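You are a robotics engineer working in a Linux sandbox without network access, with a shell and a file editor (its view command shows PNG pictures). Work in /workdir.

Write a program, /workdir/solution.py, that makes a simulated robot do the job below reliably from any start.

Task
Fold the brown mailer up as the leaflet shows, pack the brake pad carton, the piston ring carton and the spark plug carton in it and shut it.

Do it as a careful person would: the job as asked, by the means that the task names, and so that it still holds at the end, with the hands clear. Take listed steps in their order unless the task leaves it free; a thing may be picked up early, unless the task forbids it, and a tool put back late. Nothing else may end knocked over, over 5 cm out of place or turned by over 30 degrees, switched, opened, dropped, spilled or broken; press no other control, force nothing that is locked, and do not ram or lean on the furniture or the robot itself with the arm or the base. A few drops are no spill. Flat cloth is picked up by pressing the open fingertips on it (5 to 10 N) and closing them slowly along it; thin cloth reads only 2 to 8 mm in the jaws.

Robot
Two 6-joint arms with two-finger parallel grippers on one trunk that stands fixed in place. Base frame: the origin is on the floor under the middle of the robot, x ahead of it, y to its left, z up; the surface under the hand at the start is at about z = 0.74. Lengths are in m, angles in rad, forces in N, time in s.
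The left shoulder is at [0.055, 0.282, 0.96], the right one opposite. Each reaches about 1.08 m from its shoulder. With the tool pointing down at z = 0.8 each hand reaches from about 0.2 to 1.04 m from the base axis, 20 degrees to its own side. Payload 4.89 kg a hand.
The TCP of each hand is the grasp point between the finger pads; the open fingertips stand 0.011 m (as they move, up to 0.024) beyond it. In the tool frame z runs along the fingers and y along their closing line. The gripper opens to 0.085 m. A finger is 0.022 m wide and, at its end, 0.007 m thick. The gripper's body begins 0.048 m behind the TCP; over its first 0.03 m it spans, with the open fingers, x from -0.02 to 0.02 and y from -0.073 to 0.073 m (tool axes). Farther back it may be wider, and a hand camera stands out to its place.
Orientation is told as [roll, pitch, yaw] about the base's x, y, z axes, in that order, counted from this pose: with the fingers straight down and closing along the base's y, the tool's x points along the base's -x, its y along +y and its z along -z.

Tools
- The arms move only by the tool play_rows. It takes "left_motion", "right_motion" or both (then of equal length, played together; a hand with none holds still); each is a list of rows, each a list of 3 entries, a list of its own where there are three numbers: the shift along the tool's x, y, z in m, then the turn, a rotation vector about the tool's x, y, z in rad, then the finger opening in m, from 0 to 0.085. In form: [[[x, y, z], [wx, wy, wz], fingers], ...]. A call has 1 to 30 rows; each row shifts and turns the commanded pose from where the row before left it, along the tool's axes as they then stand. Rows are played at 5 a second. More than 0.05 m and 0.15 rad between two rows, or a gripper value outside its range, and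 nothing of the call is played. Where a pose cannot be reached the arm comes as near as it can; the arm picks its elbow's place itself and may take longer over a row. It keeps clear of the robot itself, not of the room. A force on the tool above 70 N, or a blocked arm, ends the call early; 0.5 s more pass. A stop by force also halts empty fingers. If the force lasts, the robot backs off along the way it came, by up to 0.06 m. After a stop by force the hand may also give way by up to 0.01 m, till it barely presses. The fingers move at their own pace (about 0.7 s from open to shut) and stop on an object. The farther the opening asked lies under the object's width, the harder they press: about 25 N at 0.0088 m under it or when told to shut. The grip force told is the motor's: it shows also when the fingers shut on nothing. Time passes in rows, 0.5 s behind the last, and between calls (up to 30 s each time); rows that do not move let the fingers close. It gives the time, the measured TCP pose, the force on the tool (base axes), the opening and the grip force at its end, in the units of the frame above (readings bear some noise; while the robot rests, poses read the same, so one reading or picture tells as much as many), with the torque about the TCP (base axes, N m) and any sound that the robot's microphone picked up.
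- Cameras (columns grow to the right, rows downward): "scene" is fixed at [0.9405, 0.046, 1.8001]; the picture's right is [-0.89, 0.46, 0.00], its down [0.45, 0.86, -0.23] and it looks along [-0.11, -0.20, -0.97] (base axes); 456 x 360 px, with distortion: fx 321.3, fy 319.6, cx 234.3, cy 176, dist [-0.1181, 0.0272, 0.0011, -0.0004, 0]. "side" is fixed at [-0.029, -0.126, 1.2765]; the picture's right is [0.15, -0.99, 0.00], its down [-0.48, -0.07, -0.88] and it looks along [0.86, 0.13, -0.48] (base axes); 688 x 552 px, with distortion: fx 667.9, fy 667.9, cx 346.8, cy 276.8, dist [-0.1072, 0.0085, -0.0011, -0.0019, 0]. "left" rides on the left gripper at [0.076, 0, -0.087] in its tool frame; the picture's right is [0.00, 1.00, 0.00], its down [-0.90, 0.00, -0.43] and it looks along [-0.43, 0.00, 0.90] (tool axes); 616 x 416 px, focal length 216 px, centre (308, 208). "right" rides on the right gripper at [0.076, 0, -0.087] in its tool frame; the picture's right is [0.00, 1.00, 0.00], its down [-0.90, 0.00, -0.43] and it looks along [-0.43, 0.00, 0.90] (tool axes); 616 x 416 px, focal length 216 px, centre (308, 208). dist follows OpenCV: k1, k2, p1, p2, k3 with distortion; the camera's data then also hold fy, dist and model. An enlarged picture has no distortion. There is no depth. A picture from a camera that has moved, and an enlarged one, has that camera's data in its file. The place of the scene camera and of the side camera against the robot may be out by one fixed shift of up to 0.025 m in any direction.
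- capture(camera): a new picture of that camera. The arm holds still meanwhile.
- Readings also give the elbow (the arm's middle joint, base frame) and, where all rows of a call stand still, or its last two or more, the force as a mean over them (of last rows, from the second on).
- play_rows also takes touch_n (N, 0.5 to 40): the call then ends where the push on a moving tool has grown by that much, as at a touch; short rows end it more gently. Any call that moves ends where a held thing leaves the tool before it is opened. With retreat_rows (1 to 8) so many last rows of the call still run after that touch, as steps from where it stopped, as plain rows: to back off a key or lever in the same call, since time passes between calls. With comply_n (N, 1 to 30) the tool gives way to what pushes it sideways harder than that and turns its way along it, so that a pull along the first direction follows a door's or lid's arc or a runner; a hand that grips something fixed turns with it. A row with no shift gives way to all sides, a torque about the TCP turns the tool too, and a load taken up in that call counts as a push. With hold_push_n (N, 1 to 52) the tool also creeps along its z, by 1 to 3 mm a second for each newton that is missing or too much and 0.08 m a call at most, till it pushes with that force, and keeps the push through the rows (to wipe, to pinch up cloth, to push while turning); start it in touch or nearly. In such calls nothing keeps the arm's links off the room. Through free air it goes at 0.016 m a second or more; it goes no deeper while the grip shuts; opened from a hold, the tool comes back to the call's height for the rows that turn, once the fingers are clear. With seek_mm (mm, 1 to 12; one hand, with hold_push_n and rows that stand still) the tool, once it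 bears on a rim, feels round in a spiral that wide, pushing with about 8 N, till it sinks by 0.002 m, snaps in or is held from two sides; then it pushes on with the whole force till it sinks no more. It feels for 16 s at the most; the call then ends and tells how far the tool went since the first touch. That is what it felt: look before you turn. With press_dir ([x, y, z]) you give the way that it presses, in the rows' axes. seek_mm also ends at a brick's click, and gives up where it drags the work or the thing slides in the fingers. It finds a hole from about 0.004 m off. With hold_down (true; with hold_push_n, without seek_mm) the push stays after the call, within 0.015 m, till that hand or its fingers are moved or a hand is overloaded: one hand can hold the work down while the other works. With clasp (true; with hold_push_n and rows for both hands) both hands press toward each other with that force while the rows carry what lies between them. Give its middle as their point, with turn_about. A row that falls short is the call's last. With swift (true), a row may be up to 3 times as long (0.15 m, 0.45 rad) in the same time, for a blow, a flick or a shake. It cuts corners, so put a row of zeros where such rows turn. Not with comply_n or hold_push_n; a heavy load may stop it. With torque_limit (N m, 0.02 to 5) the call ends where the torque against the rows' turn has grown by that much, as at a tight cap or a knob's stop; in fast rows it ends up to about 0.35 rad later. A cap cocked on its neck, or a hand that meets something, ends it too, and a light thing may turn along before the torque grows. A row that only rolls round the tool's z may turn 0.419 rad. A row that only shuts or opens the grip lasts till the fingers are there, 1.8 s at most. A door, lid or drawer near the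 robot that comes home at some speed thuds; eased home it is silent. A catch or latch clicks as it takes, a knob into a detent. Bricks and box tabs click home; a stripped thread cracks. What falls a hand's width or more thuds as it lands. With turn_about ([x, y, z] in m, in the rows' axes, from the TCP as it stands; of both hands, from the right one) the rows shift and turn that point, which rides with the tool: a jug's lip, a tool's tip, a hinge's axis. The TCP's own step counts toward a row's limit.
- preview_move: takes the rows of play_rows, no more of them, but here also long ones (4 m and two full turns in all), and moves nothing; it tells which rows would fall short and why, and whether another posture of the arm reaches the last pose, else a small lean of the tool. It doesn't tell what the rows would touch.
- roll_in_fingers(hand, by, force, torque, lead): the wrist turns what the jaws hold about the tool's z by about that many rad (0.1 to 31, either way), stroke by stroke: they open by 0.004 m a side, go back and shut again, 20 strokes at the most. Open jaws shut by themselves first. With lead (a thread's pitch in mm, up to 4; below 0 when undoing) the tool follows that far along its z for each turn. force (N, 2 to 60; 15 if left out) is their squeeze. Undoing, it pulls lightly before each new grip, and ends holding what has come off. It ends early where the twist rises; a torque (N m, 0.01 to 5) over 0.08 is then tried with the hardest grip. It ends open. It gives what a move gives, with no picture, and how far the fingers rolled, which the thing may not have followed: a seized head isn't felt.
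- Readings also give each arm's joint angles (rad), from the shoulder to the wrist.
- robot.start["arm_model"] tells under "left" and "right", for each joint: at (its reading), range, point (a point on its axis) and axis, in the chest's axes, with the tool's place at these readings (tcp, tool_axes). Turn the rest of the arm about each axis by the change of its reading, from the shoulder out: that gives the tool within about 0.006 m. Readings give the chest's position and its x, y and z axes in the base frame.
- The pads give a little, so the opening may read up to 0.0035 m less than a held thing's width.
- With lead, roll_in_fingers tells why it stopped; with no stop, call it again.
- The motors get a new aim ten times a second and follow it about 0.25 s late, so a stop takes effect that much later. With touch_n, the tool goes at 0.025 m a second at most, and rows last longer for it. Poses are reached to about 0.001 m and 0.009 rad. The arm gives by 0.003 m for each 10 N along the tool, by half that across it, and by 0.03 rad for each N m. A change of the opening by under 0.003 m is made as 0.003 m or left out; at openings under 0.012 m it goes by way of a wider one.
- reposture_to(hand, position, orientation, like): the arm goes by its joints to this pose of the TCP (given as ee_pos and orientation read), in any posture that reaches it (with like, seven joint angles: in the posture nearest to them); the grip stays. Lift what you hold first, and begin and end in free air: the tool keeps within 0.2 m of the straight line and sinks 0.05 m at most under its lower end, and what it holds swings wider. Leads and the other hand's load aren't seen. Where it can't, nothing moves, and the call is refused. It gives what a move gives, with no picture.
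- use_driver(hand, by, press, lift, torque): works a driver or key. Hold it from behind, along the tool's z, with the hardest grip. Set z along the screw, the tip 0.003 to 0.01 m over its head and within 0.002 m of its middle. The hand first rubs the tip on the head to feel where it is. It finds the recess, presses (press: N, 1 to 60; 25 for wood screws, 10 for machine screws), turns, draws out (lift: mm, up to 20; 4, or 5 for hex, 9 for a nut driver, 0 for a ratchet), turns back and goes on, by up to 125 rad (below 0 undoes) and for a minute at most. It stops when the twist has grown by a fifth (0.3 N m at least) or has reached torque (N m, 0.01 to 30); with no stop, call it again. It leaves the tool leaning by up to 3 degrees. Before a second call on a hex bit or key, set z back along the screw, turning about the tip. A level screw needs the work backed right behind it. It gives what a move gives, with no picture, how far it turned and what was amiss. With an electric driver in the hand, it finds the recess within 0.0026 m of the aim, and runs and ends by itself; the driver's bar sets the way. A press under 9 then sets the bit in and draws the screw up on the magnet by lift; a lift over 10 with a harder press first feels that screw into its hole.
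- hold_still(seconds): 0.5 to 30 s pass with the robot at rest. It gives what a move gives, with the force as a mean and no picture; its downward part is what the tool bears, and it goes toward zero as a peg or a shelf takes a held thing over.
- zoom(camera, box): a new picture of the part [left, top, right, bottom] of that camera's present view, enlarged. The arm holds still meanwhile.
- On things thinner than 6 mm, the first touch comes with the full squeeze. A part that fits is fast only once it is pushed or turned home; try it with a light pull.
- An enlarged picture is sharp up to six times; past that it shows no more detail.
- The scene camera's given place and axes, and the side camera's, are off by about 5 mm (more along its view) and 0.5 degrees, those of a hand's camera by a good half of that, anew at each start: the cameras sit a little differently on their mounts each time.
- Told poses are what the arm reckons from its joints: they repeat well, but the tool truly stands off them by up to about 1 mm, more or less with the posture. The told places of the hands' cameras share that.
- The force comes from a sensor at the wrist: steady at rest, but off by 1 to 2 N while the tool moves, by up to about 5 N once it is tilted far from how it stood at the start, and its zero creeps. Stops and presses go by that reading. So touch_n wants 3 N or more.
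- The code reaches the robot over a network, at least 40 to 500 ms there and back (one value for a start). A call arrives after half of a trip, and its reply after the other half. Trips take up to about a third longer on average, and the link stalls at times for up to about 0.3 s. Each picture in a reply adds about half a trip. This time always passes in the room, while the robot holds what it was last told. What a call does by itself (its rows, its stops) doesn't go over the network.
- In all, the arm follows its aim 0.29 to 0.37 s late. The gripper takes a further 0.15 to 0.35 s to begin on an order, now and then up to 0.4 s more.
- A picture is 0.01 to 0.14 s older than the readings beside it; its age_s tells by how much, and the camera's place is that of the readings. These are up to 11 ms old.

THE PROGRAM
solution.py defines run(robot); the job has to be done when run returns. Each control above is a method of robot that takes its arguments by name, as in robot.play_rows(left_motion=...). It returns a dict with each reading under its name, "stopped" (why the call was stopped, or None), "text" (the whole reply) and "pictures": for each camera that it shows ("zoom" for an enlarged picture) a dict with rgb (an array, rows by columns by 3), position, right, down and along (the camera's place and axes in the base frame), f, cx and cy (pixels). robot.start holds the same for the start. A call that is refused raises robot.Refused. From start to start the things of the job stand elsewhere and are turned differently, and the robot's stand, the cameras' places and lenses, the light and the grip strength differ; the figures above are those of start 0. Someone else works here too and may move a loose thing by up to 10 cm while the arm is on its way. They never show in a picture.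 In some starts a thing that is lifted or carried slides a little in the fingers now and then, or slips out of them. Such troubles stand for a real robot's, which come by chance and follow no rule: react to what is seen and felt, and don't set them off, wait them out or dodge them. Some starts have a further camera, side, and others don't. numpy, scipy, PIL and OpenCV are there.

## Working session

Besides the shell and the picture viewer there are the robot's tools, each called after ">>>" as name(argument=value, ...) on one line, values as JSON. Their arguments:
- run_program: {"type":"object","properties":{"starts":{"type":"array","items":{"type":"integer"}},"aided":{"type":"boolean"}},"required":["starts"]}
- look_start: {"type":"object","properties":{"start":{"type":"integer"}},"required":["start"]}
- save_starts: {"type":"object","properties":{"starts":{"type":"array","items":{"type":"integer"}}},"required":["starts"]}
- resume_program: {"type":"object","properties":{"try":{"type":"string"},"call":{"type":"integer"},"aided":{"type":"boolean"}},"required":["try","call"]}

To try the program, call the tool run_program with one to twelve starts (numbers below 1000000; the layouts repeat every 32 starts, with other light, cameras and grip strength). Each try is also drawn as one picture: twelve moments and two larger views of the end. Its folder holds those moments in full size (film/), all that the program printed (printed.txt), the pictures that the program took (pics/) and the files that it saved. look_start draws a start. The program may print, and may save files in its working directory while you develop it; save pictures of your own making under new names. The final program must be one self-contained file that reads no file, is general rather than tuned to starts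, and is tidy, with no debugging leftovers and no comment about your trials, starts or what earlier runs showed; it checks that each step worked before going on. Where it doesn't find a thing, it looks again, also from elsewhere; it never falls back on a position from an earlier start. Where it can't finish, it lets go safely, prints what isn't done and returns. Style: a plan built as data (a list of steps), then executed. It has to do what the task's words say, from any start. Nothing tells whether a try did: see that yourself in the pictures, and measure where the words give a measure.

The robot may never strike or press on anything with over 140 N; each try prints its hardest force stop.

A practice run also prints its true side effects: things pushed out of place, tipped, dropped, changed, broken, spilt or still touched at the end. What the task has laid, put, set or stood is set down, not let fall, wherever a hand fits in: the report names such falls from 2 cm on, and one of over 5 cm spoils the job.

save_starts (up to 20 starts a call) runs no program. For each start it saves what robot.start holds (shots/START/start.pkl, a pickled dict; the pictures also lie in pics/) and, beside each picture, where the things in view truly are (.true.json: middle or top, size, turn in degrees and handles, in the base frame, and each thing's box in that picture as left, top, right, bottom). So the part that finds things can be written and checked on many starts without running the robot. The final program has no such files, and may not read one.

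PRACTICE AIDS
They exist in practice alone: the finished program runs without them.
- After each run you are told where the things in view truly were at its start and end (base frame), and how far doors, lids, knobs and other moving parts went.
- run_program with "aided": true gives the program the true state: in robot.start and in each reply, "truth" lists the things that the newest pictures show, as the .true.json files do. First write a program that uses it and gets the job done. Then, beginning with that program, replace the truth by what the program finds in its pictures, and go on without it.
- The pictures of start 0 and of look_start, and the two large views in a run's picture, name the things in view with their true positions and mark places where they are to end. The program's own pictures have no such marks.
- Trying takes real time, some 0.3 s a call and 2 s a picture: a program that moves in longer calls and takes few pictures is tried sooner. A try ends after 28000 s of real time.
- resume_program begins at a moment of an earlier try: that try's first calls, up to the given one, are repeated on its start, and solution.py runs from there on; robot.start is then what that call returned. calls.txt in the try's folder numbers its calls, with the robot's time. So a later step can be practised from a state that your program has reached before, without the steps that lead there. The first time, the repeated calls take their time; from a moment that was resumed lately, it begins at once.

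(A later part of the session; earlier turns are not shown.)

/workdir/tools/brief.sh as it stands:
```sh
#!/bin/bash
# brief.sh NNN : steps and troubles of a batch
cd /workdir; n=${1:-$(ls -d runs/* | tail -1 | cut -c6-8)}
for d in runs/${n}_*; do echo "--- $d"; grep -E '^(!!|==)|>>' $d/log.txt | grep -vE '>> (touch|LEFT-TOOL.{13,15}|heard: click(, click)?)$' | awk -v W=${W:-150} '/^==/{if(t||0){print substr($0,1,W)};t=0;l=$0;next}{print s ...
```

>>> run_program(starts=[49,50,51,54,55,57,61,63], aided=true)

```text
start 49: the program ran to its end; ended at 695 s after 330 calls; force stops 0; side effects: none; picture: runs/068_start49/film.png
truly, at the start (base frame, m): brown mailer middle [0.723, -0.031, 0.741], turned -60.0 degrees; brake pad carton middle [0.573, 0.202, 0.751], turned 34.0 degrees; brown mailer inside top [0.726, -0.029, 0.743], turned -60.0 degrees; piston ring carton middle [0.697, 0.23, 0.749], turned 75.0 degrees; spark plug carton middle [1.019, -0.336, 0.752], turned -136.0 degrees; brown mailer left inner wall middle [0.631, 0.129, 0.741], turned to 0.0 degrees (shut 90.0, open 0.0); brown mailer left wall top middle [0.646, 0.103, 0.741], turned to 0.0 degrees (shut 90.0, open 0.0); brown mailer right front ear middle [0.71, -0.178, 0.741], turned to -0.0 degrees (shut 90.0, open 0.0); brown mailer left back ear middle [0.736, 0.116, 0.741], turned to 0.0 degrees (shut 90.0, open 0.0); brown mailer left outer wall middle [0.661, 0.077, 0.741], turned to -0.0 degrees (shut 90.0, open 0.0); brown mailer right inner wall middle [0.815, -0.191, 0.741], turned to 0.0 degrees (shut 90.0, open 0.0); brown mailer right wall top middle [0.8, -0.165, 0.741], turned to 0.0 degrees (shut 90.0, open 0.0); brown mailer left lid wing middle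 [0.818, 0.146, 0.741], turned to 0.0 degrees (shut 90.0, open 0.0); brown mailer left front ear middle [0.59, 0.032, 0.741], turned to -0.0 degrees (shut 90.0, open 0.0); brown mailer right outer wall middle [0.785, -0.14, 0.741], turned to -0.0 degrees (shut 90.0, open 0.0); brown mailer front wall middle [0.649, -0.074, 0.741], turned to 0.0 degrees (shut 90.0, open 0.0)
truly, at the end (base frame, m): brown mailer middle [0.606, -0.083, 0.741], turned -48.0 degrees; brake pad carton middle [0.575, -0.044, 0.754], turned 42.0 degrees; brown mailer inside top [0.609, -0.08, 0.743], turned -48.0 degrees; piston ring carton middle [0.64, -0.121, 0.752], turned -137.0 degrees; spark plug carton middle [0.608, -0.083, 0.755], turned -137.0 degrees; brown mailer right wall top middle [0.67, -0.154, 0.794], turned to 93.5 degrees (shut 90.0, open 0.0); brown mailer left wall top middle [0.542, -0.012, 0.794], turned to 91.6 degrees (shut 90.0, open 0.0); brown mailer right back ear middle [0.694, -0.132, 0.766], turned to 89.5 degrees (shut 90.0, open 0.0); brown mailer left back ear middle [0.567, 0.009, 0.766], turned to 89.5 degrees (shut 90.0, open 0.0); brown mailer right outer wall middle [0.672, -0.156, 0.768], turned to 89.5 degrees (shut 90.0, open 0.0); brown mailer left outer wall middle [0.54, -0.01, 0.768], turned to 89.5 degrees (shut 90.0, open 0.0); brown mailer right inner wall middle [0.668, -0.151, 0.768], turned to 85.7 degrees (shut 90.0, open 0.0); brown mailer right lid wing middle [0.664, -0.148, 0.773], turned to 90.8 degrees (shut 90.0, open 0.0); brown mailer left inner wall middle [0.545, -0.015, 0.768], turned to 87.6 degrees (shut 90.0, open 0.0); brown mailer left lid wing middle [0.548, -0.019, 0.773], turned to 90.2 degrees (shut 90.0, open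 0.0); brown mailer right front ear middle [0.645, -0.176, 0.767], turned to 89.5 degrees (shut 90.0, open 0.0)
truly, parts that move: brown mailer left inner wall turns from 90 (shut) to 0 (open) degrees: 0 at the start, 0 to 108.2 on the way, 87.6 at the end; brown mailer left wall top turns from 90 (shut) to 0 (open) degrees: 0 at the start, -0.1 to 98.5 on the way, 91.6 at the end; brown mailer right front ear turns from 90 (shut) to 0 (open) degrees: -0 at the start, -0.7 to 164.9 on the way, 89.5 at the end; brown mailer left back ear turns from 90 (shut) to 0 (open) degrees: 0 at the start, -74 to 163.1 on the way, 89.5 at the end; brown mailer left outer wall turns from 90 (shut) to 0 (open) degrees: -0 at the start, -0 to 90.5 on the way, 89.5 at the end; brown mailer right inner wall turns from 90 (shut) to 0 (open) degrees: 0 at the start, 0 to 108.8 on the way, 85.7 at the end; brown mailer right wall top turns from 90 (shut) to 0 (open) degrees: 0 at the start, -0.7 to 98.9 on the way, 93.5 at the end; brown mailer left lid wing turns from 90 (shut) to 0 (open) degrees: 0 at the start, 0 to 172 on the way, 90.2 at the end
The mailer is folded, packed and shut.

start 50: the program ran to its end; ended at 583 s after 269 calls; force stops 0; side effects: none; picture: runs/068_start50/film.png
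truly, at the start (base frame, m): brown mailer middle [0.706, 0.006, 0.741], turned -63.0 degrees; brake pad carton middle [0.686, 0.256, 0.751], turned 76.0 degrees; brown mailer inside top [0.71, 0.008, 0.743], turned -63.0 degrees; piston ring carton middle [0.462, 0.069, 0.749], turned -90.0 degrees; spark plug carton middle [0.822, -0.309, 0.752], turned -52.0 degrees; brown mailer right front ear middle [0.686, -0.14, 0.741], turned to -0.0 degrees (shut 90.0, open 0.0); brown mailer right inner wall middle [0.79, -0.158, 0.741], turned to 0.0 degrees (shut 90.0, open 0.0); brown mailer right wall top middle [0.777, -0.132, 0.741], turned to 0.0 degrees (shut 90.0, open 0.0); brown mailer right outer wall middle [0.763, -0.105, 0.741], turned to -0.0 degrees (shut 90.0, open 0.0); brown mailer left inner wall middle [0.622, 0.17, 0.741], turned to 0.0 degrees (shut 90.0, open 0.0); brown mailer front wall middle [0.63, -0.033, 0.741], turned to 0.0 degrees (shut 90.0, open 0.0); brown mailer left wall top middle [0.636, 0.144, 0.741], turned to 0.0 degrees (shut 90.0, open 0.0); brown mailer left front ear middle [0.576, 0.075, 0.741], turned to -0.0 degrees (shut 90.0, open 0.0); brown mailer left outer wall middle [0.649, 0.117, 0.741], turned to -0.0 degrees (shut 90.0, open 0.0); brown mailer right back ear middle [0.836, -0.063, 0.741], turned to 0.0 degrees (shut 90.0, open 0.0); brown mailer left back ear middle [0.726, 0.152, 0.741], turned to 0.0 degrees (shut 90.0, open 0.0)
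truly, at the end (base frame, m): brown mailer middle [0.607, -0.08, 0.741], turned -47.0 degrees; brake pad carton middle [0.572, -0.04, 0.754], turned -137.0 degrees; piston ring carton middle [0.643, -0.115, 0.752], turned 43.0 degrees; spark plug carton middle [0.606, -0.077, 0.755], turned -137.0 degrees; brown mailer right wall top middle [0.671, -0.15, 0.794], turned to 92.4 degrees (shut 90.0, open 0.0); brown mailer left wall top middle [0.542, -0.011, 0.795], turned to 87.2 degrees (shut 90.0, open 0.0); brown mailer left back ear middle [0.566, 0.011, 0.766], turned to 89.5 degrees (shut 90.0, open 0.0); brown mailer right outer wall middle [0.674, -0.153, 0.768], turned to 89.5 degrees (shut 90.0, open 0.0); brown mailer left outer wall middle [0.54, -0.008, 0.768], turned to 89.5 degrees (shut 90.0, open 0.0); brown mailer right lid wing middle [0.666, -0.145, 0.773], turned to 89.3 degrees (shut 90.0, open 0.0); brown mailer right inner wall middle [0.669, -0.147, 0.768], turned to 86.8 degrees (shut 90.0, open 0.0); brown mailer left inner wall middle [0.545, -0.013, 0.769], turned to 92.0 degrees (shut 90.0, open 0.0); brown mailer left lid wing middle [0.547, -0.017, 0.773], turned to 90.3 degrees (shut 90.0, open 0.0); brown mailer right front ear middle [0.647, -0.173, 0.767], turned to 89.5 degrees (shut 90.0, open 0.0); brown mailer left front ear middle [0.518, -0.033, 0.767], turned to 89.5 degrees (shut 90.0, open 0.0); brown mailer lid middle [0.607, -0.08, 0.792], turned to 91.0 degrees (shut 90.0, open 0.0)
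truly, parts that move: brown mailer right front ear turns from 90 (shut) to 0 (open) degrees: -0 at the start, -2.2 to 164.8 on the way, 89.5 at the end; brown mailer right inner wall turns from 90 (shut) to 0 (open) degrees: 0 at the start, 0 to 109.7 on the way, 86.8 at the end; brown mailer right wall top turns from 90 (shut) to 0 (open) degrees: 0 at the start, -0.7 to 99.1 on the way, 92.4 at the end; brown mailer right outer wall turns from 90 (shut) to 0 (open) degrees: -0 at the start, -0 to 90.5 on the way, 89.5 at the end; brown mailer left inner wall turns from 90 (shut) to 0 (open) degrees: 0 at the start, 0 to 108 on the way, 92 at the end; brown mailer front wall turns from 90 (shut) to 0 (open) degrees: 0 at the start, -3 to 135.5 on the way, 89.1 at the end; brown mailer left wall top turns from 90 (shut) to 0 (open) degrees: 0 at the start, 0 to 97.7 on the way, 87.2 at the end; brown mailer left front ear turns from 90 (shut) to 0 (open) degrees: -0 at the start, -2.2 to 172 on the way, 89.5 at the end
The mailer is folded, packed and shut.

start 51: the program ran to its end; ended at 592 s after 249 calls; force stops 0; side effects: none; picture: runs/068_start51/film.png
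truly, at the start (base frame, m): brown mailer middle [0.636, -0.118, 0.741], turned -60.0 degrees; brake pad carton middle [0.674, 0.156, 0.751], turned -73.0 degrees; brown mailer inside top [0.639, -0.116, 0.743], turned -60.0 degrees; piston ring carton middle [0.534, 0.149, 0.749], turned -15.0 degrees; spark plug carton middle [0.851, -0.278, 0.752], turned 121.0 degrees; brown mailer left back ear middle [0.647, 0.028, 0.741], turned to 0.0 degrees (shut 90.0, open 0.0); brown mailer left lid wing middle [0.729, 0.06, 0.741], turned to 0.0 degrees (shut 90.0, open 0.0); brown mailer left inner wall middle [0.542, 0.04, 0.741], turned to 0.0 degrees (shut 90.0, open 0.0); brown mailer right front ear middle [0.624, -0.265, 0.741], turned to -0.0 degrees (shut 90.0, open 0.0); brown mailer left wall top middle [0.557, 0.015, 0.741], turned to 0.0 degrees (shut 90.0, open 0.0); brown mailer right inner wall middle [0.729, -0.277, 0.741], turned to 0.0 degrees (shut 90.0, open 0.0); brown mailer right wall top middle [0.714, -0.252, 0.741], turned to 0.0 degrees (shut 90.0, open 0.0); brown mailer left outer wall middle [0.572, -0.011, 0.741], turned to -0.0 degrees (shut 90.0, open 0.0); brown mailer right outer wall middle [0.699, -0.226, 0.741], turned to -0.0 degrees (shut 90.0, open 0.0); brown mailer lid middle [0.782, -0.033, 0.741], turned to -0.0 degrees (shut 90.0, open 0.0); brown mailer back wall middle [0.709, -0.075, 0.741], turned to -0.0 degrees (shut 90.0, open 0.0)
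truly, at the end (base frame, m): brown mailer middle [0.583, -0.198, 0.741], turned -48.0 degrees; brake pad carton middle [0.55, -0.16, 0.754], turned 43.0 degrees; brown mailer inside top [0.585, -0.196, 0.743], turned -48.0 degrees; piston ring carton middle [0.618, -0.233, 0.752], turned -47.0 degrees; spark plug carton middle [0.585, -0.195, 0.755], turned 43.0 degrees; brown mailer left wall top middle [0.518, -0.128, 0.795], turned to 90.2 degrees (shut 90.0, open 0.0); brown mailer right wall top middle [0.647, -0.269, 0.794], turned to 92.8 degrees (shut 90.0, open 0.0); brown mailer left back ear middle [0.543, -0.106, 0.766], turned to 89.5 degrees (shut 90.0, open 0.0); brown mailer right back ear middle [0.671, -0.247, 0.766], turned to 89.5 degrees (shut 90.0, open 0.0); brown mailer left outer wall middle [0.516, -0.126, 0.768], turned to 89.5 degrees (shut 90.0, open 0.0); brown mailer right outer wall middle [0.649, -0.271, 0.768], turned to 89.5 degrees (shut 90.0, open 0.0); brown mailer left inner wall middle [0.521, -0.131, 0.768], turned to 89.0 degrees (shut 90.0, open 0.0); brown mailer left lid wing middle [0.524, -0.135, 0.773], turned to 91.0 degrees (shut 90.0, open 0.0); brown mailer right inner wall middle [0.644, -0.266, 0.768], turned to 86.4 degrees (shut 90.0, open 0.0); brown mailer right lid wing middle [0.64, -0.263, 0.773], turned to 91.3 degrees (shut 90.0, open 0.0); brown mailer right front ear middle [0.622, -0.291, 0.767], turned to 89.5 degrees (shut 90.0, open 0.0)
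truly, parts that move: brown mailer left back ear turns from 90 (shut) to 0 (open) degrees: 0 at the start, -62.2 to 162.4 on the way, 89.5 at the end; brown mailer left lid wing turns from 90 (shut) to 0 (open) degrees: 0 at the start, 0 to 171.5 on the way, 91 at the end; brown mailer left inner wall turns from 90 (shut) to 0 (open) degrees: 0 at the start, 0 to 108.8 on the way, 89 at the end; brown mailer right front ear turns from 90 (shut) to 0 (open) degrees: -0 at the start, -2.6 to 164 on the way, 89.5 at the end; brown mailer left wall top turns from 90 (shut) to 0 (open) degrees: 0 at the start, 0 to 98.3 on the way, 90.2 at the end; brown mailer right inner wall turns from 90 (shut) to 0 (open) degrees: 0 at the start, 0 to 108.9 on the way, 86.4 at the end; brown mailer right wall top turns from 90 (shut) to 0 (open) degrees: 0 at the start, -0.6 to 98.2 on the way, 92.8 at the end; brown mailer left outer wall turns from 90 (shut) to 0 (open) degrees: -0 at the start, -0 to 90.5 on the way, 89.5 at the end
The mailer is folded, packed and shut.

start 54: the program ran to its end; ended at 578 s after 249 calls; force stops 0; side effects: none; picture: runs/068_start54/film.png
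truly, at the start (base frame, m): brown mailer middle [0.679, -0.148, 0.741], turned -27.0 degrees; brake pad carton middle [0.477, 0.059, 0.751], turned -153.0 degrees; brown mailer inside top [0.681, -0.145, 0.743], turned -27.0 degrees; piston ring carton middle [0.642, 0.142, 0.749], turned -135.0 degrees; spark plug carton middle [0.945, -0.365, 0.752], turned -11.0 degrees; brown mailer left lid wing middle [0.661, 0.052, 0.741], turned to 0.0 degrees (shut 90.0, open 0.0); brown mailer left back ear middle [0.609, -0.019, 0.741], turned to 0.0 degrees (shut 90.0, open 0.0); brown mailer left inner wall middle [0.515, -0.066, 0.741], turned to 0.0 degrees (shut 90.0, open 0.0); brown mailer left wall top middle [0.541, -0.079, 0.741], turned to 0.0 degrees (shut 90.0, open 0.0); brown mailer left outer wall middle [0.567, -0.093, 0.741], turned to -0.0 degrees (shut 90.0, open 0.0); brown mailer lid middle [0.755, 0.003, 0.741], turned to -0.0 degrees (shut 90.0, open 0.0); brown mailer front wall middle [0.641, -0.225, 0.741], turned to 0.0 degrees (shut 90.0, open 0.0); brown mailer tuck flap middle [0.791, 0.075, 0.741], turned to -0.0 degrees (shut 90.0, open 0.0); brown mailer right front ear middle [0.75, -0.278, 0.741], turned to -0.0 degrees (shut 90.0, open 0.0); brown mailer back wall middle [0.718, -0.072, 0.741], turned to -0.0 degrees (shut 90.0, open 0.0); brown mailer left front ear middle [0.533, -0.17, 0.741], turned to -0.0 degrees (shut 90.0, open 0.0)
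truly, at the end (base frame, m): brown mailer middle [0.604, -0.221, 0.741], turned -48.0 degrees; brake pad carton middle [0.572, -0.181, 0.754], turned -136.0 degrees; brown mailer inside top [0.607, -0.218, 0.743], turned -48.0 degrees; piston ring carton middle [0.636, -0.255, 0.752], turned -139.0 degrees; spark plug carton middle [0.606, -0.215, 0.755], turned 43.0 degrees; brown mailer right wall top middle [0.667, -0.292, 0.794], turned to 93.1 degrees (shut 90.0, open 0.0); brown mailer left wall top middle [0.541, -0.149, 0.794], turned to 91.5 degrees (shut 90.0, open 0.0); brown mailer right back ear middle [0.691, -0.271, 0.766], turned to 89.5 degrees (shut 90.0, open 0.0); brown mailer left back ear middle [0.565, -0.128, 0.766], turned to 89.5 degrees (shut 90.0, open 0.0); brown mailer right outer wall middle [0.669, -0.295, 0.768], turned to 89.5 degrees (shut 90.0, open 0.0); brown mailer left outer wall middle [0.539, -0.147, 0.768], turned to 89.5 degrees (shut 90.0, open 0.0); brown mailer right inner wall middle [0.665, -0.289, 0.768], turned to 86.1 degrees (shut 90.0, open 0.0); brown mailer right lid wing middle [0.661, -0.286, 0.773], turned to 89.9 degrees (shut 90.0, open 0.0); brown mailer left inner wall middle [0.544, -0.152, 0.768], turned to 87.8 degrees (shut 90.0, open 0.0); brown mailer left lid wing middle [0.546, -0.156, 0.773], turned to 91.2 degrees (shut 90.0, open 0.0); brown mailer right front ear middle [0.642, -0.314, 0.767], turned to 89.5 degrees (shut 90.0, open 0.0)
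truly, parts that move: brown mailer left lid wing turns from 90 (shut) to 0 (open) degrees: 0 at the start, 0 to 172 on the way, 91.2 at the end; brown mailer left back ear turns from 90 (shut) to 0 (open) degrees: 0 at the start, -57 to 163.1 on the way, 89.5 at the end; brown mailer left inner wall turns from 90 (shut) to 0 (open) degrees: 0 at the start, 0 to 109.2 on the way, 87.8 at the end; brown mailer left wall top turns from 90 (shut) to 0 (open) degrees: 0 at the start, 0 to 98.3 on the way, 91.5 at the end; brown mailer left outer wall turns from 90 (shut) to 0 (open) degrees: -0 at the start, -0 to 90.5 on the way, 89.5 at the end; brown mailer lid turns from 90 (shut) to 0 (open) degrees: -0 at the start, -6.5 to 90.9 on the way, 90.9 at the end; brown mailer front wall turns from 90 (shut) to 0 (open) degrees: 0 at the start, -3 to 135.3 on the way, 89.1 at the end; brown mailer tuck flap turns from 90 (shut) to 0 (open) degrees: -0 at the start, -0 to 113.3 on the way, 88.6 at the end
The mailer is folded, packed and shut.

start 55: the program ran to its end; ended at 557 s after 273 calls; force stops 0; side effects: none; picture: runs/068_start55/film.png
truly, at the start (base frame, m): brown mailer middle [0.818, -0.208, 0.741], turned -10.0 degrees; brake pad carton middle [0.595, 0.133, 0.751], turned -74.0 degrees; brown mailer inside top [0.818, -0.204, 0.743], turned -10.0 degrees; piston ring carton middle [0.734, 0.152, 0.749], turned -159.0 degrees; spark plug carton middle [0.974, -0.409, 0.752], turned 27.0 degrees; brown mailer left front ear middle [0.685, -0.271, 0.741], turned to -0.0 degrees (shut 90.0, open 0.0); brown mailer left inner wall middle [0.636, -0.177, 0.741], turned to 0.0 degrees (shut 90.0, open 0.0); brown mailer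 left wall top middle [0.665, -0.182, 0.741], turned to 0.0 degrees (shut 90.0, open 0.0); brown mailer left lid wing middle [0.741, -0.022, 0.741], turned to 0.0 degrees (shut 90.0, open 0.0); brown mailer left outer wall middle [0.695, -0.187, 0.741], turned to -0.0 degrees (shut 90.0, open 0.0); brown mailer left back ear middle [0.713, -0.105, 0.741], turned to 0.0 degrees (shut 90.0, open 0.0); brown mailer front wall middle [0.804, -0.292, 0.741], turned to 0.0 degrees (shut 90.0, open 0.0); brown mailer tuck flap middle [0.859, 0.038, 0.741], turned to -0.0 degrees (shut 90.0, open 0.0); brown mailer lid middle [0.846, -0.041, 0.741], turned to -0.0 degrees (shut 90.0, open 0.0)
truly, at the end (base frame, m): brown mailer middle [0.618, -0.089, 0.741], turned -48.0 degrees; brake pad carton middle [0.586, -0.048, 0.754], turned 42.0 degrees; brown mailer inside top [0.621, -0.086, 0.743], turned -48.0 degrees; piston ring carton middle [0.653, -0.124, 0.752], turned -47.0 degrees; spark plug carton middle [0.618, -0.086, 0.755], turned 42.0 degrees; brown mailer left wall top middle [0.553, -0.019, 0.795], turned to 88.0 degrees (shut 90.0, open 0.0); brown mailer right wall top middle [0.682, -0.159, 0.794], turned to 92.0 degrees (shut 90.0, open 0.0); brown mailer left back ear middle [0.577, 0.003, 0.766], turned to 89.5 degrees (shut 90.0, open 0.0); brown mailer right back ear middle [0.706, -0.137, 0.766], turned to 89.5 degrees (shut 90.0, open 0.0); brown mailer left outer wall middle [0.551, -0.016, 0.768], turned to 89.5 degrees (shut 90.0, open 0.0); brown mailer right outer wall middle [0.684, -0.162, 0.768], turned to 89.5 degrees (shut 90.0, open 0.0); brown mailer left inner wall middle [0.556, -0.022, 0.769], turned to 91.2 degrees (shut 90.0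, open 0.0); brown mailer left lid wing middle [0.559, -0.025, 0.773], turned to 90.1 degrees (shut 90.0, open 0.0); brown mailer right inner wall middle [0.679, -0.156, 0.768], turned to 87.3 degrees (shut 90.0, open 0.0); brown mailer right lid wing middle [0.676, -0.154, 0.773], turned to 89.7 degrees (shut 90.0, open 0.0); brown mailer left front ear middle [0.529, -0.041, 0.767], turned to 89.5 degrees (shut 90.0, open 0.0)
truly, parts that move: brown mailer left front ear turns from 90 (shut) to 0 (open) degrees: -0 at the start, -1.2 to 172 on the way, 89.5 at the end; brown mailer left inner wall turns from 90 (shut) to 0 (open) degrees: 0 at the start, 0 to 108.9 on the way, 91.2 at the end; brown mailer left wall top turns from 90 (shut) to 0 (open) degrees: 0 at the start, 0 to 97.7 on the way, 88 at the end; brown mailer left lid wing turns from 90 (shut) to 0 (open) degrees: 0 at the start, 0 to 172 on the way, 90.1 at the end; brown mailer left outer wall turns from 90 (shut) to 0 (open) degrees: -0 at the start, -0 to 90.5 on the way, 89.5 at the end; brown mailer left back ear turns from 90 (shut) to 0 (open) degrees: 0 at the start, -68.2 to 162.1 on the way, 89.5 at the end; brown mailer front wall turns from 90 (shut) to 0 (open) degrees: 0 at the start, -2.9 to 134.8 on the way, 89.2 at the end; brown mailer tuck flap turns from 90 (shut) to 0 (open) degrees: -0 at the start, -0 to 113.1 on the way, 88.4 at the end
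The mailer is folded, packed and shut.

start 57: the program ran to its end; ended at 565 s after 284 calls; force stops 0; side effects: none; picture: runs/068_start57/film.png
truly, at the start (base frame, m): brown mailer middle [0.729, -0.165, 0.741], turned -81.0 degrees; brake pad carton middle [0.552, 0.035, 0.751], turned -72.0 degrees; brown mailer inside top [0.733, -0.164, 0.743], turned -81.0 degrees; piston ring carton middle [0.673, 0.171, 0.749], turned -5.0 degrees; spark plug carton middle [0.93, -0.393, 0.752], turned 35.0 degrees; brown mailer right front ear middle [0.665, -0.298, 0.741], turned to -0.0 degrees (shut 90.0, open 0.0); brown mailer front wall middle [0.645, -0.179, 0.741], turned to 0.0 degrees (shut 90.0, open 0.0); brown mailer left inner wall middle [0.699, 0.017, 0.741], turned to 0.0 degrees (shut 90.0, open 0.0); brown mailer left front ear middle [0.626, -0.059, 0.741], turned to -0.0 degrees (shut 90.0, open 0.0); brown mailer left wall top middle [0.704, -0.012, 0.741], turned to 0.0 degrees (shut 90.0, open 0.0); brown mailer right outer wall middle [0.749, -0.288, 0.741], turned to -0.0 degrees (shut 90.0, open 0.0); brown mailer right wall top middle [0.754, -0.318, 0.741], turned to 0.0 degrees (shut 90.0, open 0.0); brown mailer left outer wall middle [0.709, -0.042, 0.741], turned to -0.0 degrees (shut 90.0, open 0.0); brown mailer right inner wall middle [0.758, -0.347, 0.741], turned to 0.0 degrees (shut 90.0, open 0.0); brown mailer left back ear middle [0.792, -0.032, 0.741], turned to 0.0 degrees (shut 90.0, open 0.0); brown mailer right back ear middle [0.831, -0.271, 0.741], turned to 0.0 degrees (shut 90.0, open 0.0)
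truly, at the end (base frame, m): brown mailer middle [0.623, -0.17, 0.741], turned -47.0 degrees; brake pad carton middle [0.59, -0.13, 0.754], turned 44.0 degrees; brown mailer inside top [0.626, -0.167, 0.743], turned -47.0 degrees; piston ring carton middle [0.66, -0.203, 0.752], turned 43.0 degrees; spark plug carton middle [0.625, -0.167, 0.755], turned 42.0 degrees; brown mailer right wall top middle [0.688, -0.24, 0.795], turned to 88.0 degrees (shut 90.0, open 0.0); brown mailer left wall top middle [0.559, -0.1, 0.795], turned to 90.4 degrees (shut 90.0, open 0.0); brown mailer right back ear middle [0.711, -0.218, 0.766], turned to 89.5 degrees (shut 90.0, open 0.0); brown mailer left back ear middle [0.583, -0.078, 0.766], turned to 89.5 degrees (shut 90.0, open 0.0); brown mailer right outer wall middle [0.69, -0.242, 0.768], turned to 89.5 degrees (shut 90.0, open 0.0); brown mailer left outer wall middle [0.556, -0.097, 0.768], turned to 89.5 degrees (shut 90.0, open 0.0); brown mailer right inner wall middle [0.685, -0.237, 0.769], turned to 91.2 degrees (shut 90.0, open 0.0); brown mailer right lid wing middle [0.682, -0.234, 0.773], turned to 88.8 degrees (shut 90.0, open 0.0); brown mailer left inner wall middle [0.561, -0.102, 0.768], turned to 88.8 degrees (shut 90.0, open 0.0); brown mailer left lid wing middle [0.564, -0.106, 0.773], turned to 90.1 degrees (shut 90.0, open 0.0); brown mailer right front ear middle [0.663, -0.262, 0.767], turned to 89.5 degrees (shut 90.0, open 0.0)
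truly, parts that move: brown mailer right front ear turns from 90 (shut) to 0 (open) degrees: -0 at the start, -1.9 to 164.6 on the way, 89.5 at the end; brown mailer front wall turns from 90 (shut) to 0 (open) degrees: 0 at the start, -3 to 135.3 on the way, 89.1 at the end; brown mailer left inner wall turns from 90 (shut) to 0 (open) degrees: 0 at the start, 0 to 109.9 on the way, 88.8 at the end; brown mailer left front ear turns from 90 (shut) to 0 (open) degrees: -0 at the start, -1.9 to 172 on the way, 89.5 at the end; brown mailer left wall top turns from 90 (shut) to 0 (open) degrees: 0 at the start, 0 to 95.9 on the way, 90.4 at the end; brown mailer right outer wall turns from 90 (shut) to 0 (open) degrees: -0 at the start, -0.1 to 90.5 on the way, 89.5 at the end; brown mailer right wall top turns from 90 (shut) to 0 (open) degrees: 0 at the start, -0.7 to 99.1 on the way, 88 at the end; brown mailer left outer wall turns from 90 (shut) to 0 (open) degrees: -0 at the start, -0 to 90.5 on the way, 89.5 at the end
The mailer is folded, packed and shut.

start 61: the program ran to its end; ended at 557 s after 270 calls; force stops 0; side effects: none; picture: runs/068_start61/film.png
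truly, at the start (base frame, m): brown mailer middle [0.733, -0.147, 0.741], turned -60.0 degrees; brake pad carton middle [0.508, 0.083, 0.751], turned -73.0 degrees; brown mailer inside top [0.736, -0.145, 0.743], turned -60.0 degrees; piston ring carton middle [0.778, 0.113, 0.749], turned -75.0 degrees; spark plug carton middle [0.941, -0.324, 0.752], turned 34.0 degrees; brown mailer right front ear middle [0.72, -0.294, 0.741], turned to -0.0 degrees (shut 90.0, open 0.0); brown mailer left inner wall middle [0.641, 0.012, 0.741], turned to 0.0 degrees (shut 90.0, open 0.0); brown mailer left wall top middle [0.656, -0.013, 0.741], turned to 0.0 degrees (shut 90.0, open 0.0); brown mailer front wall middle [0.659, -0.19, 0.741], turned to 0.0 degrees (shut 90.0, open 0.0); brown mailer right wall top middle [0.81, -0.282, 0.741], turned to 0.0 degrees (shut 90.0, open 0.0); brown mailer right outer wall middle [0.795, -0.256, 0.741], turned to -0.0 degrees (shut 90.0, open 0.0); brown mailer right inner wall middle [0.825, -0.307, 0.741], turned to 0.0 degrees (shut 90.0, open 0.0); brown mailer left outer wall middle [0.67, -0.039, 0.741], turned to -0.0 degrees (shut 90.0, open 0.0); brown mailer left front ear middle [0.599, -0.085, 0.741], turned to -0.0 degrees (shut 90.0, open 0.0); brown mailer left back ear middle [0.746, -0.001, 0.741], turned to 0.0 degrees (shut 90.0, open 0.0); brown mailer right back ear middle [0.866, -0.21, 0.741], turned to 0.0 degrees (shut 90.0, open 0.0)
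truly, at the end (base frame, m): brown mailer middle [0.621, -0.164, 0.741], turned -48.0 degrees; brake pad carton middle [0.588, -0.125, 0.754], turned 43.0 degrees; brown mailer inside top [0.624, -0.161, 0.743], turned -48.0 degrees; piston ring carton middle [0.656, -0.198, 0.752], turned 42.0 degrees; spark plug carton middle [0.622, -0.16, 0.755], turned 42.0 degrees; brown mailer right wall top middle [0.685, -0.235, 0.794], turned to 93.4 degrees (shut 90.0, open 0.0); brown mailer left wall top middle [0.557, -0.093, 0.795], turned to 83.2 degrees (shut 90.0, open 0.0); brown mailer right back ear middle [0.709, -0.213, 0.766], turned to 89.5 degrees (shut 90.0, open 0.0); brown mailer left back ear middle [0.581, -0.072, 0.766], turned to 89.5 degrees (shut 90.0, open 0.0); brown mailer right outer wall middle [0.687, -0.237, 0.768], turned to 89.5 degrees (shut 90.0, open 0.0); brown mailer left outer wall middle [0.555, -0.091, 0.768], turned to 89.5 degrees (shut 90.0, open 0.0); brown mailer right inner wall middle [0.682, -0.232, 0.768], turned to 85.8 degrees (shut 90.0, open 0.0); brown mailer right lid wing middle [0.679, -0.229, 0.773], turned to 90.2 degrees (shut 90.0, open 0.0); brown mailer left inner wall middle [0.56, -0.096, 0.769], turned to 96.0 degrees (shut 90.0, open 0.0); brown mailer left lid wing middle [0.562, -0.1, 0.773], turned to 90.0 degrees (shut 90.0, open 0.0); brown mailer right front ear middle [0.66, -0.257, 0.767], turned to 89.5 degrees (shut 90.0, open 0.0)
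truly, parts that move: brown mailer right front ear turns from 90 (shut) to 0 (open) degrees: -0 at the start, -2.1 to 164.7 on the way, 89.5 at the end; brown mailer left inner wall turns from 90 (shut) to 0 (open) degrees: 0 at the start, 0 to 110.4 on the way, 96 at the end; brown mailer left wall top turns from 90 (shut) to 0 (open) degrees: 0 at the start, -0.2 to 91.9 on the way, 83.2 at the end; brown mailer front wall turns from 90 (shut) to 0 (open) degrees: 0 at the start, -3 to 135.4 on the way, 89.1 at the end; brown mailer right wall top turns from 90 (shut) to 0 (open) degrees: 0 at the start, -0.7 to 99.1 on the way, 93.4 at the end; brown mailer right outer wall turns from 90 (shut) to 0 (open) degrees: -0 at the start, -0 to 90.5 on the way, 89.5 at the end; brown mailer right inner wall turns from 90 (shut) to 0 (open) degrees: 0 at the start, 0 to 111.3 on the way, 85.8 at the end; brown mailer left outer wall turns from 90 (shut) to 0 (open) degrees: -0 at the start, -0 to 90.5 on the way, 89.5 at the end
The mailer is folded, packed and shut.

start 63: the program ran to its end; ended at 618 s after 261 calls; force stops 0; side effects: none; picture: runs/068_start63/film.png
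truly, at the start (base frame, m): brown mailer middle [0.673, -0.134, 0.741], turned -46.0 degrees; brake pad carton middle [0.363, 0.081, 0.751], turned 166.0 degrees; brown mailer inside top [0.675, -0.131, 0.743], turned -46.0 degrees; piston ring carton middle [0.642, 0.108, 0.749], turned -123.0 degrees; spark plug carton middle [0.909, -0.231, 0.752], turned 84.0 degrees; brown mailer left back ear middle [0.649, 0.011, 0.741], turned to 0.0 degrees (shut 90.0, open 0.0); brown mailer left lid wing middle [0.722, 0.061, 0.741], turned to 0.0 degrees (shut 90.0, open 0.0); brown mailer left inner wall middle [0.545, -0.002, 0.741], turned to 0.0 degrees (shut 90.0, open 0.0); brown mailer left wall top middle [0.565, -0.023, 0.741], turned to 0.0 degrees (shut 90.0, open 0.0); brown mailer left outer wall middle [0.586, -0.044, 0.741], turned to -0.0 degrees (shut 90.0, open 0.0); brown mailer lid middle [0.795, -0.016, 0.741], turned to -0.0 degrees (shut 90.0, open 0.0); brown mailer right front ear middle [0.696, -0.28, 0.741], turned to -0.0 degrees (shut 90.0, open 0.0); brown mailer back wall middle [0.734, -0.075, 0.741], turned to -0.0 degrees (shut 90.0, open 0.0); brown mailer front wall middle [0.611, -0.193, 0.741], turned to 0.0 degrees (shut 90.0, open 0.0); brown mailer left front ear middle [0.528, -0.106, 0.741], turned to -0.0 degrees (shut 90.0, open 0.0); brown mailer tuck flap middle [0.852, 0.039, 0.741], turned to -0.0 degrees (shut 90.0, open 0.0)
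truly, at the end (base frame, m): brown mailer middle [0.602, -0.22, 0.741], turned -48.0 degrees; brake pad carton middle [0.569, -0.178, 0.754], turned -138.0 degrees; piston ring carton middle [0.638, -0.255, 0.752], turned -48.0 degrees; spark plug carton middle [0.604, -0.217, 0.755], turned 42.0 degrees; brown mailer right wall top middle [0.666, -0.29, 0.794], turned to 93.4 degrees (shut 90.0, open 0.0); brown mailer left wall top middle [0.539, -0.149, 0.794], turned to 91.7 degrees (shut 90.0, open 0.0); brown mailer right back ear middle [0.69, -0.268, 0.766], turned to 89.5 degrees (shut 90.0, open 0.0); brown mailer left back ear middle [0.563, -0.127, 0.766], turned to 89.5 degrees (shut 90.0, open 0.0); brown mailer right outer wall middle [0.669, -0.293, 0.768], turned to 89.5 degrees (shut 90.0, open 0.0); brown mailer left outer wall middle [0.536, -0.147, 0.768], turned to 89.5 degrees (shut 90.0, open 0.0); brown mailer right inner wall middle [0.664, -0.287, 0.768], turned to 85.8 degrees (shut 90.0, open 0.0); brown mailer right lid wing middle [0.66, -0.284, 0.773], turned to 91.3 degrees (shut 90.0, open 0.0); brown mailer left inner wall middle [0.541, -0.152, 0.768], turned to 87.5 degrees (shut 90.0, open 0.0); brown mailer left lid wing middle [0.544, -0.156, 0.773], turned to 91.8 degrees (shut 90.0, open 0.0); brown mailer left front ear middle [0.514, -0.172, 0.767], turned to 89.5 degrees (shut 90.0, open 0.0); brown mailer lid middle [0.603, -0.22, 0.792], turned to 90.9 degrees (shut 90.0, open 0.0)
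truly, parts that move: brown mailer left back ear turns from 90 (shut) to 0 (open) degrees: 0 at the start, -65.3 to 164 on the way, 89.5 at the end; brown mailer left lid wing turns from 90 (shut) to 0 (open) degrees: 0 at the start, 0 to 172 on the way, 91.8 at the end; brown mailer left inner wall turns from 90 (shut) to 0 (open) degrees: 0 at the start, 0 to 109.1 on the way, 87.5 at the end; brown mailer left wall top turns from 90 (shut) to 0 (open) degrees: 0 at the start, 0 to 98.4 on the way, 91.7 at the end; brown mailer left outer wall turns from 90 (shut) to 0 (open) degrees: -0 at the start, -0.1 to 90.5 on the way, 89.5 at the end; brown mailer lid turns from 90 (shut) to 0 (open) degrees: -0 at the start, -6.6 to 91 on the way, 90.9 at the end; brown mailer right front ear turns from 90 (shut) to 0 (open) degrees: -0 at the start, -1.1 to 164.6 on the way, 89.5 at the end; brown mailer back wall turns from 90 (shut) to 0 (open) degrees: -0 at the start, -0.2 to 159.7 on the way, 91.3 at the end
The mailer is folded, packed and shut.
```

```bash
cd /workdir && tools/brief.sh
```

```text
--- runs/068_start49
!! Trouble a carton slipped from the fingers
!! Trouble a finger met something beside the piston ring carton
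== 9 pack the piston ring carton #153-205 t444 F=89 B=89 LFE=90 RFE=90 LBE=90 RBE=90 LO=90 LT=92 LI=88 RO=90 RT=94 RI=85 LW=12 @-0,1,-1
!! Trouble a carton slipped from the fingers
!! Trouble a carton slipped from the fingers
== 11 pack the spark plug carton #226-280 t572 F=89 B=89 LFE=90 RFE=90 LBE=90 RBE=90 LO=90 LT=92 LI=88 RO=90 RT=94 RI=85 LW=12 @-0,0,-1
== 15 shut the lid #313-330 t694 F=89 B=91 Lid=91 T=88 LFE=90 RFE=90 LBE=90 RBE=90 LO=90 LT=92 LI=88 RO=90 RT=94 RI=86 LW=90 RW=91 @-0,0,-0
--- runs/068_start50
!! Trouble the spark plug carton is no longer where it was
== 1 slide the mailer to the table's edge #7-58 t114 @1,1,0
== 15 shut the lid #252-269 t582 F=89 B=91 Lid=91 T=88 LFE=90 RFE=90 LBE=90 RBE=90 LO=90 LT=87 LI=92 RO=90 RT=92 RI=87 LW=90 RW=89 @1,0,0
--- runs/068_start51
== 15 shut the lid #232-249 t591 F=89 B=91 Lid=91 T=89 LFE=90 RFE=90 LBE=90 RBE=90 LO=90 LT=90 LI=89 RO=90 RT=93 RI=86 LW=91 RW=91 @-1,-1,-0
--- runs/068_start54
== 15 shut the lid #232-249 t577 F=89 B=91 Lid=91 T=89 LFE=90 RFE=90 LBE=90 RBE=90 LO=90 LT=92 LI=88 RO=90 RT=93 RI=86 LW=91 RW=90 @1,-1,0
--- runs/068_start55
== 15 shut the lid #256-273 t557 F=89 B=91 Lid=91 T=88 LFE=90 RFE=90 LBE=90 RBE=90 LO=90 LT=88 LI=91 RO=90 RT=92 RI=87 LW=90 RW=90 @0,0,-0
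--- runs/068_start57
== 15 shut the lid #267-284 t565 F=89 B=91 Lid=91 T=88 LFE=90 RFE=90 LBE=90 RBE=90 LO=90 LT=90 LI=89 RO=90 RT=88 RI=91 LW=90 RW=89 @1,-0,0
--- runs/068_start61
== 15 shut the lid #253-270 t557 F=89 B=91 Lid=91 T=89 LFE=90 RFE=90 LBE=90 RBE=90 LO=90 LT=83 LI=96 RO=90 RT=93 RI=86 LW=90 RW=90 @1,-1,-0
--- runs/068_start63
== 15 shut the lid #243-261 t616 F=89 B=91 Lid=91 T=89 LFE=90 RFE=90 LBE=90 RBE=90 LO=90 LT=92 LI=88 RO=90 RT=93 RI=86 LW=92 RW=91 @-0,-1,-0
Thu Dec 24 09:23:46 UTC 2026
```

```bash
cd /workdir; cp -r src src_068; awk '/^== *8 /{p=1;next} /^== *9 /{p=0} p' runs/068_start49/log.txt | cut -c1-170 | head -40; echo ...; awk '/^== *10 /{p=1;next} /^== *11 /{p=0} p' runs/068_start49/log.txt | grep -B2 -A1 "slipped" | cut -c1-190
```

```text
#154 pick_up L -208,332,56.2 F-1,1,-0 g80.9 | 
  cartons#155 blue err 1,-0,0
#156 pick_up L -207,333,25.0 F-1,1,0 g80.9 | 
#157 pick_up L -207,333,5.4 F-1,0,0 g80.9 | 
#158 pick_up L -207,333,4.7 F-0,0,0 g54.9/32N | 
#159 pick_up L -207,333,46.4 F-0,0,-1 g55.2/28N | pis@-207,333,-179z51
#160 carry_in L -95,-2,76.1 F-1,-0,0 g45.6 ERR-73,-5,33 | pis@-165,-6,180z9 >> LEFT-TOOL row 19 (left 
!! Trouble a carton slipped from the fingers
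#161 draw_back L -94,-11,147.0 F0,-0,-1 g55.5 | 
#162 draw_back R 229,58,198.2 F-0,1,0 g0.0 | 
#163 stand_by L -214,60,130.2 F-0,-1,-0 g0.0 R 215,61,130.0 F-0,-0,1 g0.0 | 
  see#165 err -0.3,-0.0,0.2 -> 220
#166 view_of_inside L -0,-10,99.1 F-1,-0,-0 g60.1 | 
  cartons#167 blue err -0,-0,1
#168 stand_by L -216,60,129.4 F-1,-0,-0 g0.0 R 215,61,129.7 F-0,0,1 g0.0 | 
  see#170 err -0.2,-0.2,0.3 -> 225
#171 pick_up L -166,-6,90.0 F-1,-0,0 g80.0 | 
  cartons#172 blue err 0,-1,1
#173 pick_up L -165,-6,25.2 F-0,-0,0 g80.0 | pis@-146,44,180z9
#174 pick_up L -165,-6,18.9 F-2,-0,2 g80.3 ERR0,1,14 |  >> touch
!! Trouble a finger met something beside the piston ring carton
#175 draw_back L -175,-6,87.8 F-1,-0,-1 g80.0 | 
#176 draw_back R 230,60,197.8 F-0,-0,0 g0.0 | 
#177 stand_by L -215,60,129.0 F-1,-1,-1 g0.0 R 215,60,130.5 F-1,0,1 g0.0 | 
  see#179 err -0.5,-0.2,0.2 -> 218
#180 view_of_inside L -1,-10,100.0 F-1,1,-1 g59.5 | 
  cartons#181 blue err -4,2,8
#182 stand_by L -216,61,130.7 F-1,-1,-0 g0.0 R 215,60,129.6 F-0,0,1 g0.0 | 
  see#184 err -0.3,-0.3,0.1 -> 205
#185 pick_up L -150,44,92.0 F-2,-0,-0 g80.0 | 
  cartons#186 blue err 0,-1,0
#187 pick_up L -145,43,27.0 F-1,-1,0 g80.0 | 
#188 pick_up L -145,43,7.7 F-0,-1,0 g80.0 | 
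#189 pick_up L -145,42,6.8 F-1,-0,-1 g54.9/38N | 
#190 pick_up L -145,43,82.4 F-2,-1,-1 g54.9/39N | @4,2,-2 pis@-147,43,180z85
#191 carry_in L -21,4,47.8 F-0,-1,-1 g54.9/39N | pis@-21,3,-90z51 tilt1
#192 set_down L -21,4,10.5 F-1,-0,-0 g54.9/39N | pis@-21,3,-90z13 tilt1
#193 set_down L -21,4,10.3 F-0,0,-0 g60.8 | 
#194 set_down L -22,4,85.1 F-0,0,0 g60.8 | 
#195 view_of_inside L 1,-9,100.9 F-1,1,-1 g60.8 | 
...
#231 pick_up R 466,133,14.4 F0,0,0 g23.9/34N | 
#232 pick_up R 466,134,56.3 F-0,-0,0 g14.3 | spa@467,133,-87z12 >> LEFT-TOOL row 3 (right 
!! Trouble a carton slipped from the fingers
#233 draw_back L -229,60,198.2 F-1,-1,-0 g0.0 | 
--
#251 pick_up R 468,133,56.3 F-0,-0,-0 g23.9/36N | spa@469,133,-86z54
#252 carry_in R 333,53,59.9 F0,-1,1 g13.6 ERR334,50,6 | spa@395,89,-87z12 >> LEFT-TOOL row 7 (right 
!! Trouble a carton slipped from the fingers
#253 draw_back L -230,61,198.2 F-0,-0,-0 g0.0 | 
```

View /workdir/runs/068_start49/film.png

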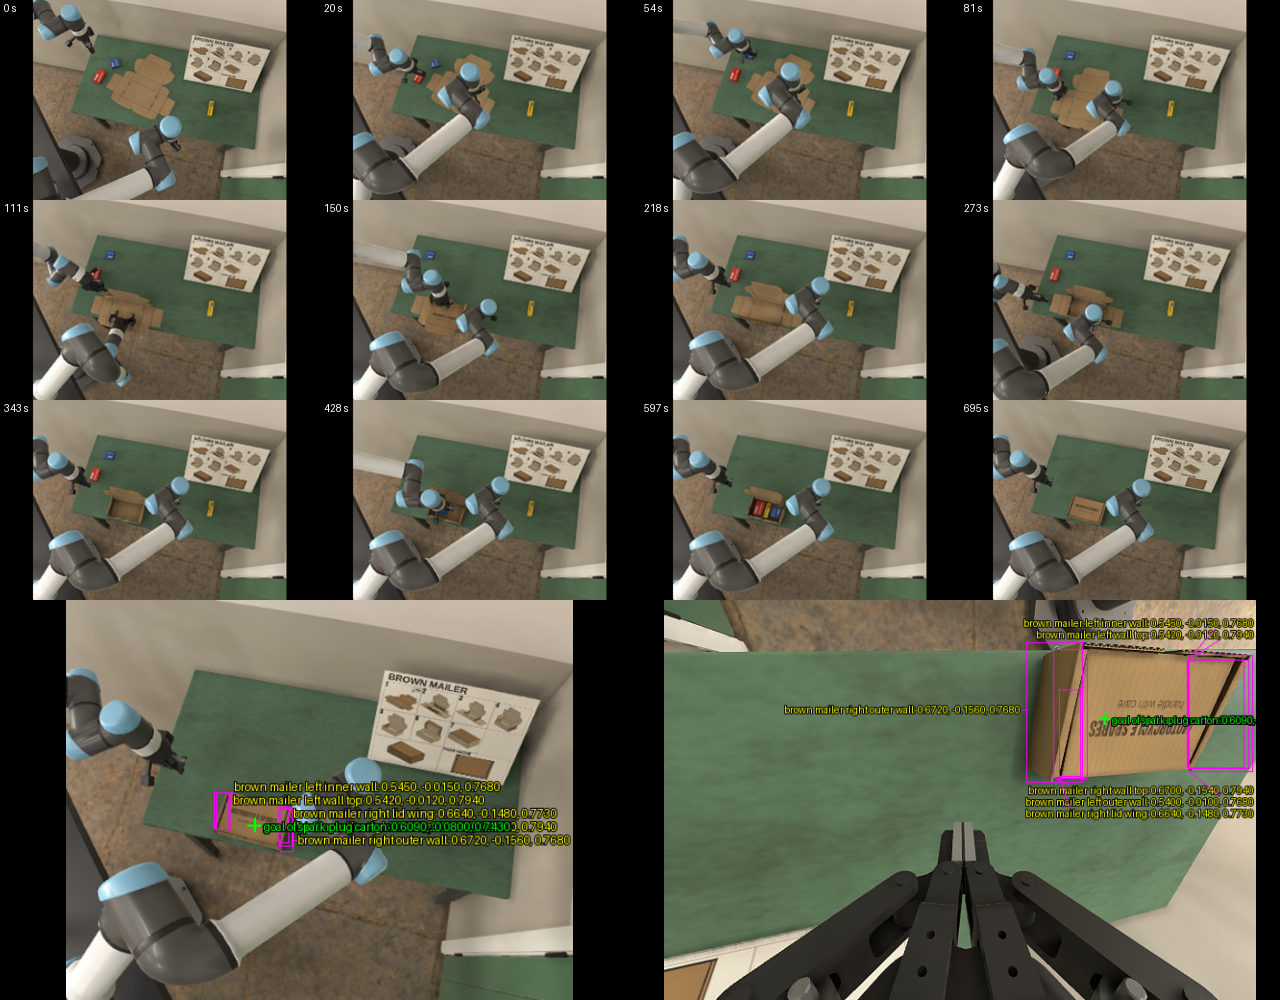

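```bash
cd /workdir; ls runs/001*/ runs/001*/pics runs/002*/ 2>/dev/null | head -40; find . -iname "*leaf*" | head
```

```text
./runs/003_start0/leaf1_zoom.png
./runs/003_start0/leaf3_zoom.png
./runs/003_start0/leaf2_zoom.png
./runs/003_start0/leaf_zoom.png
```

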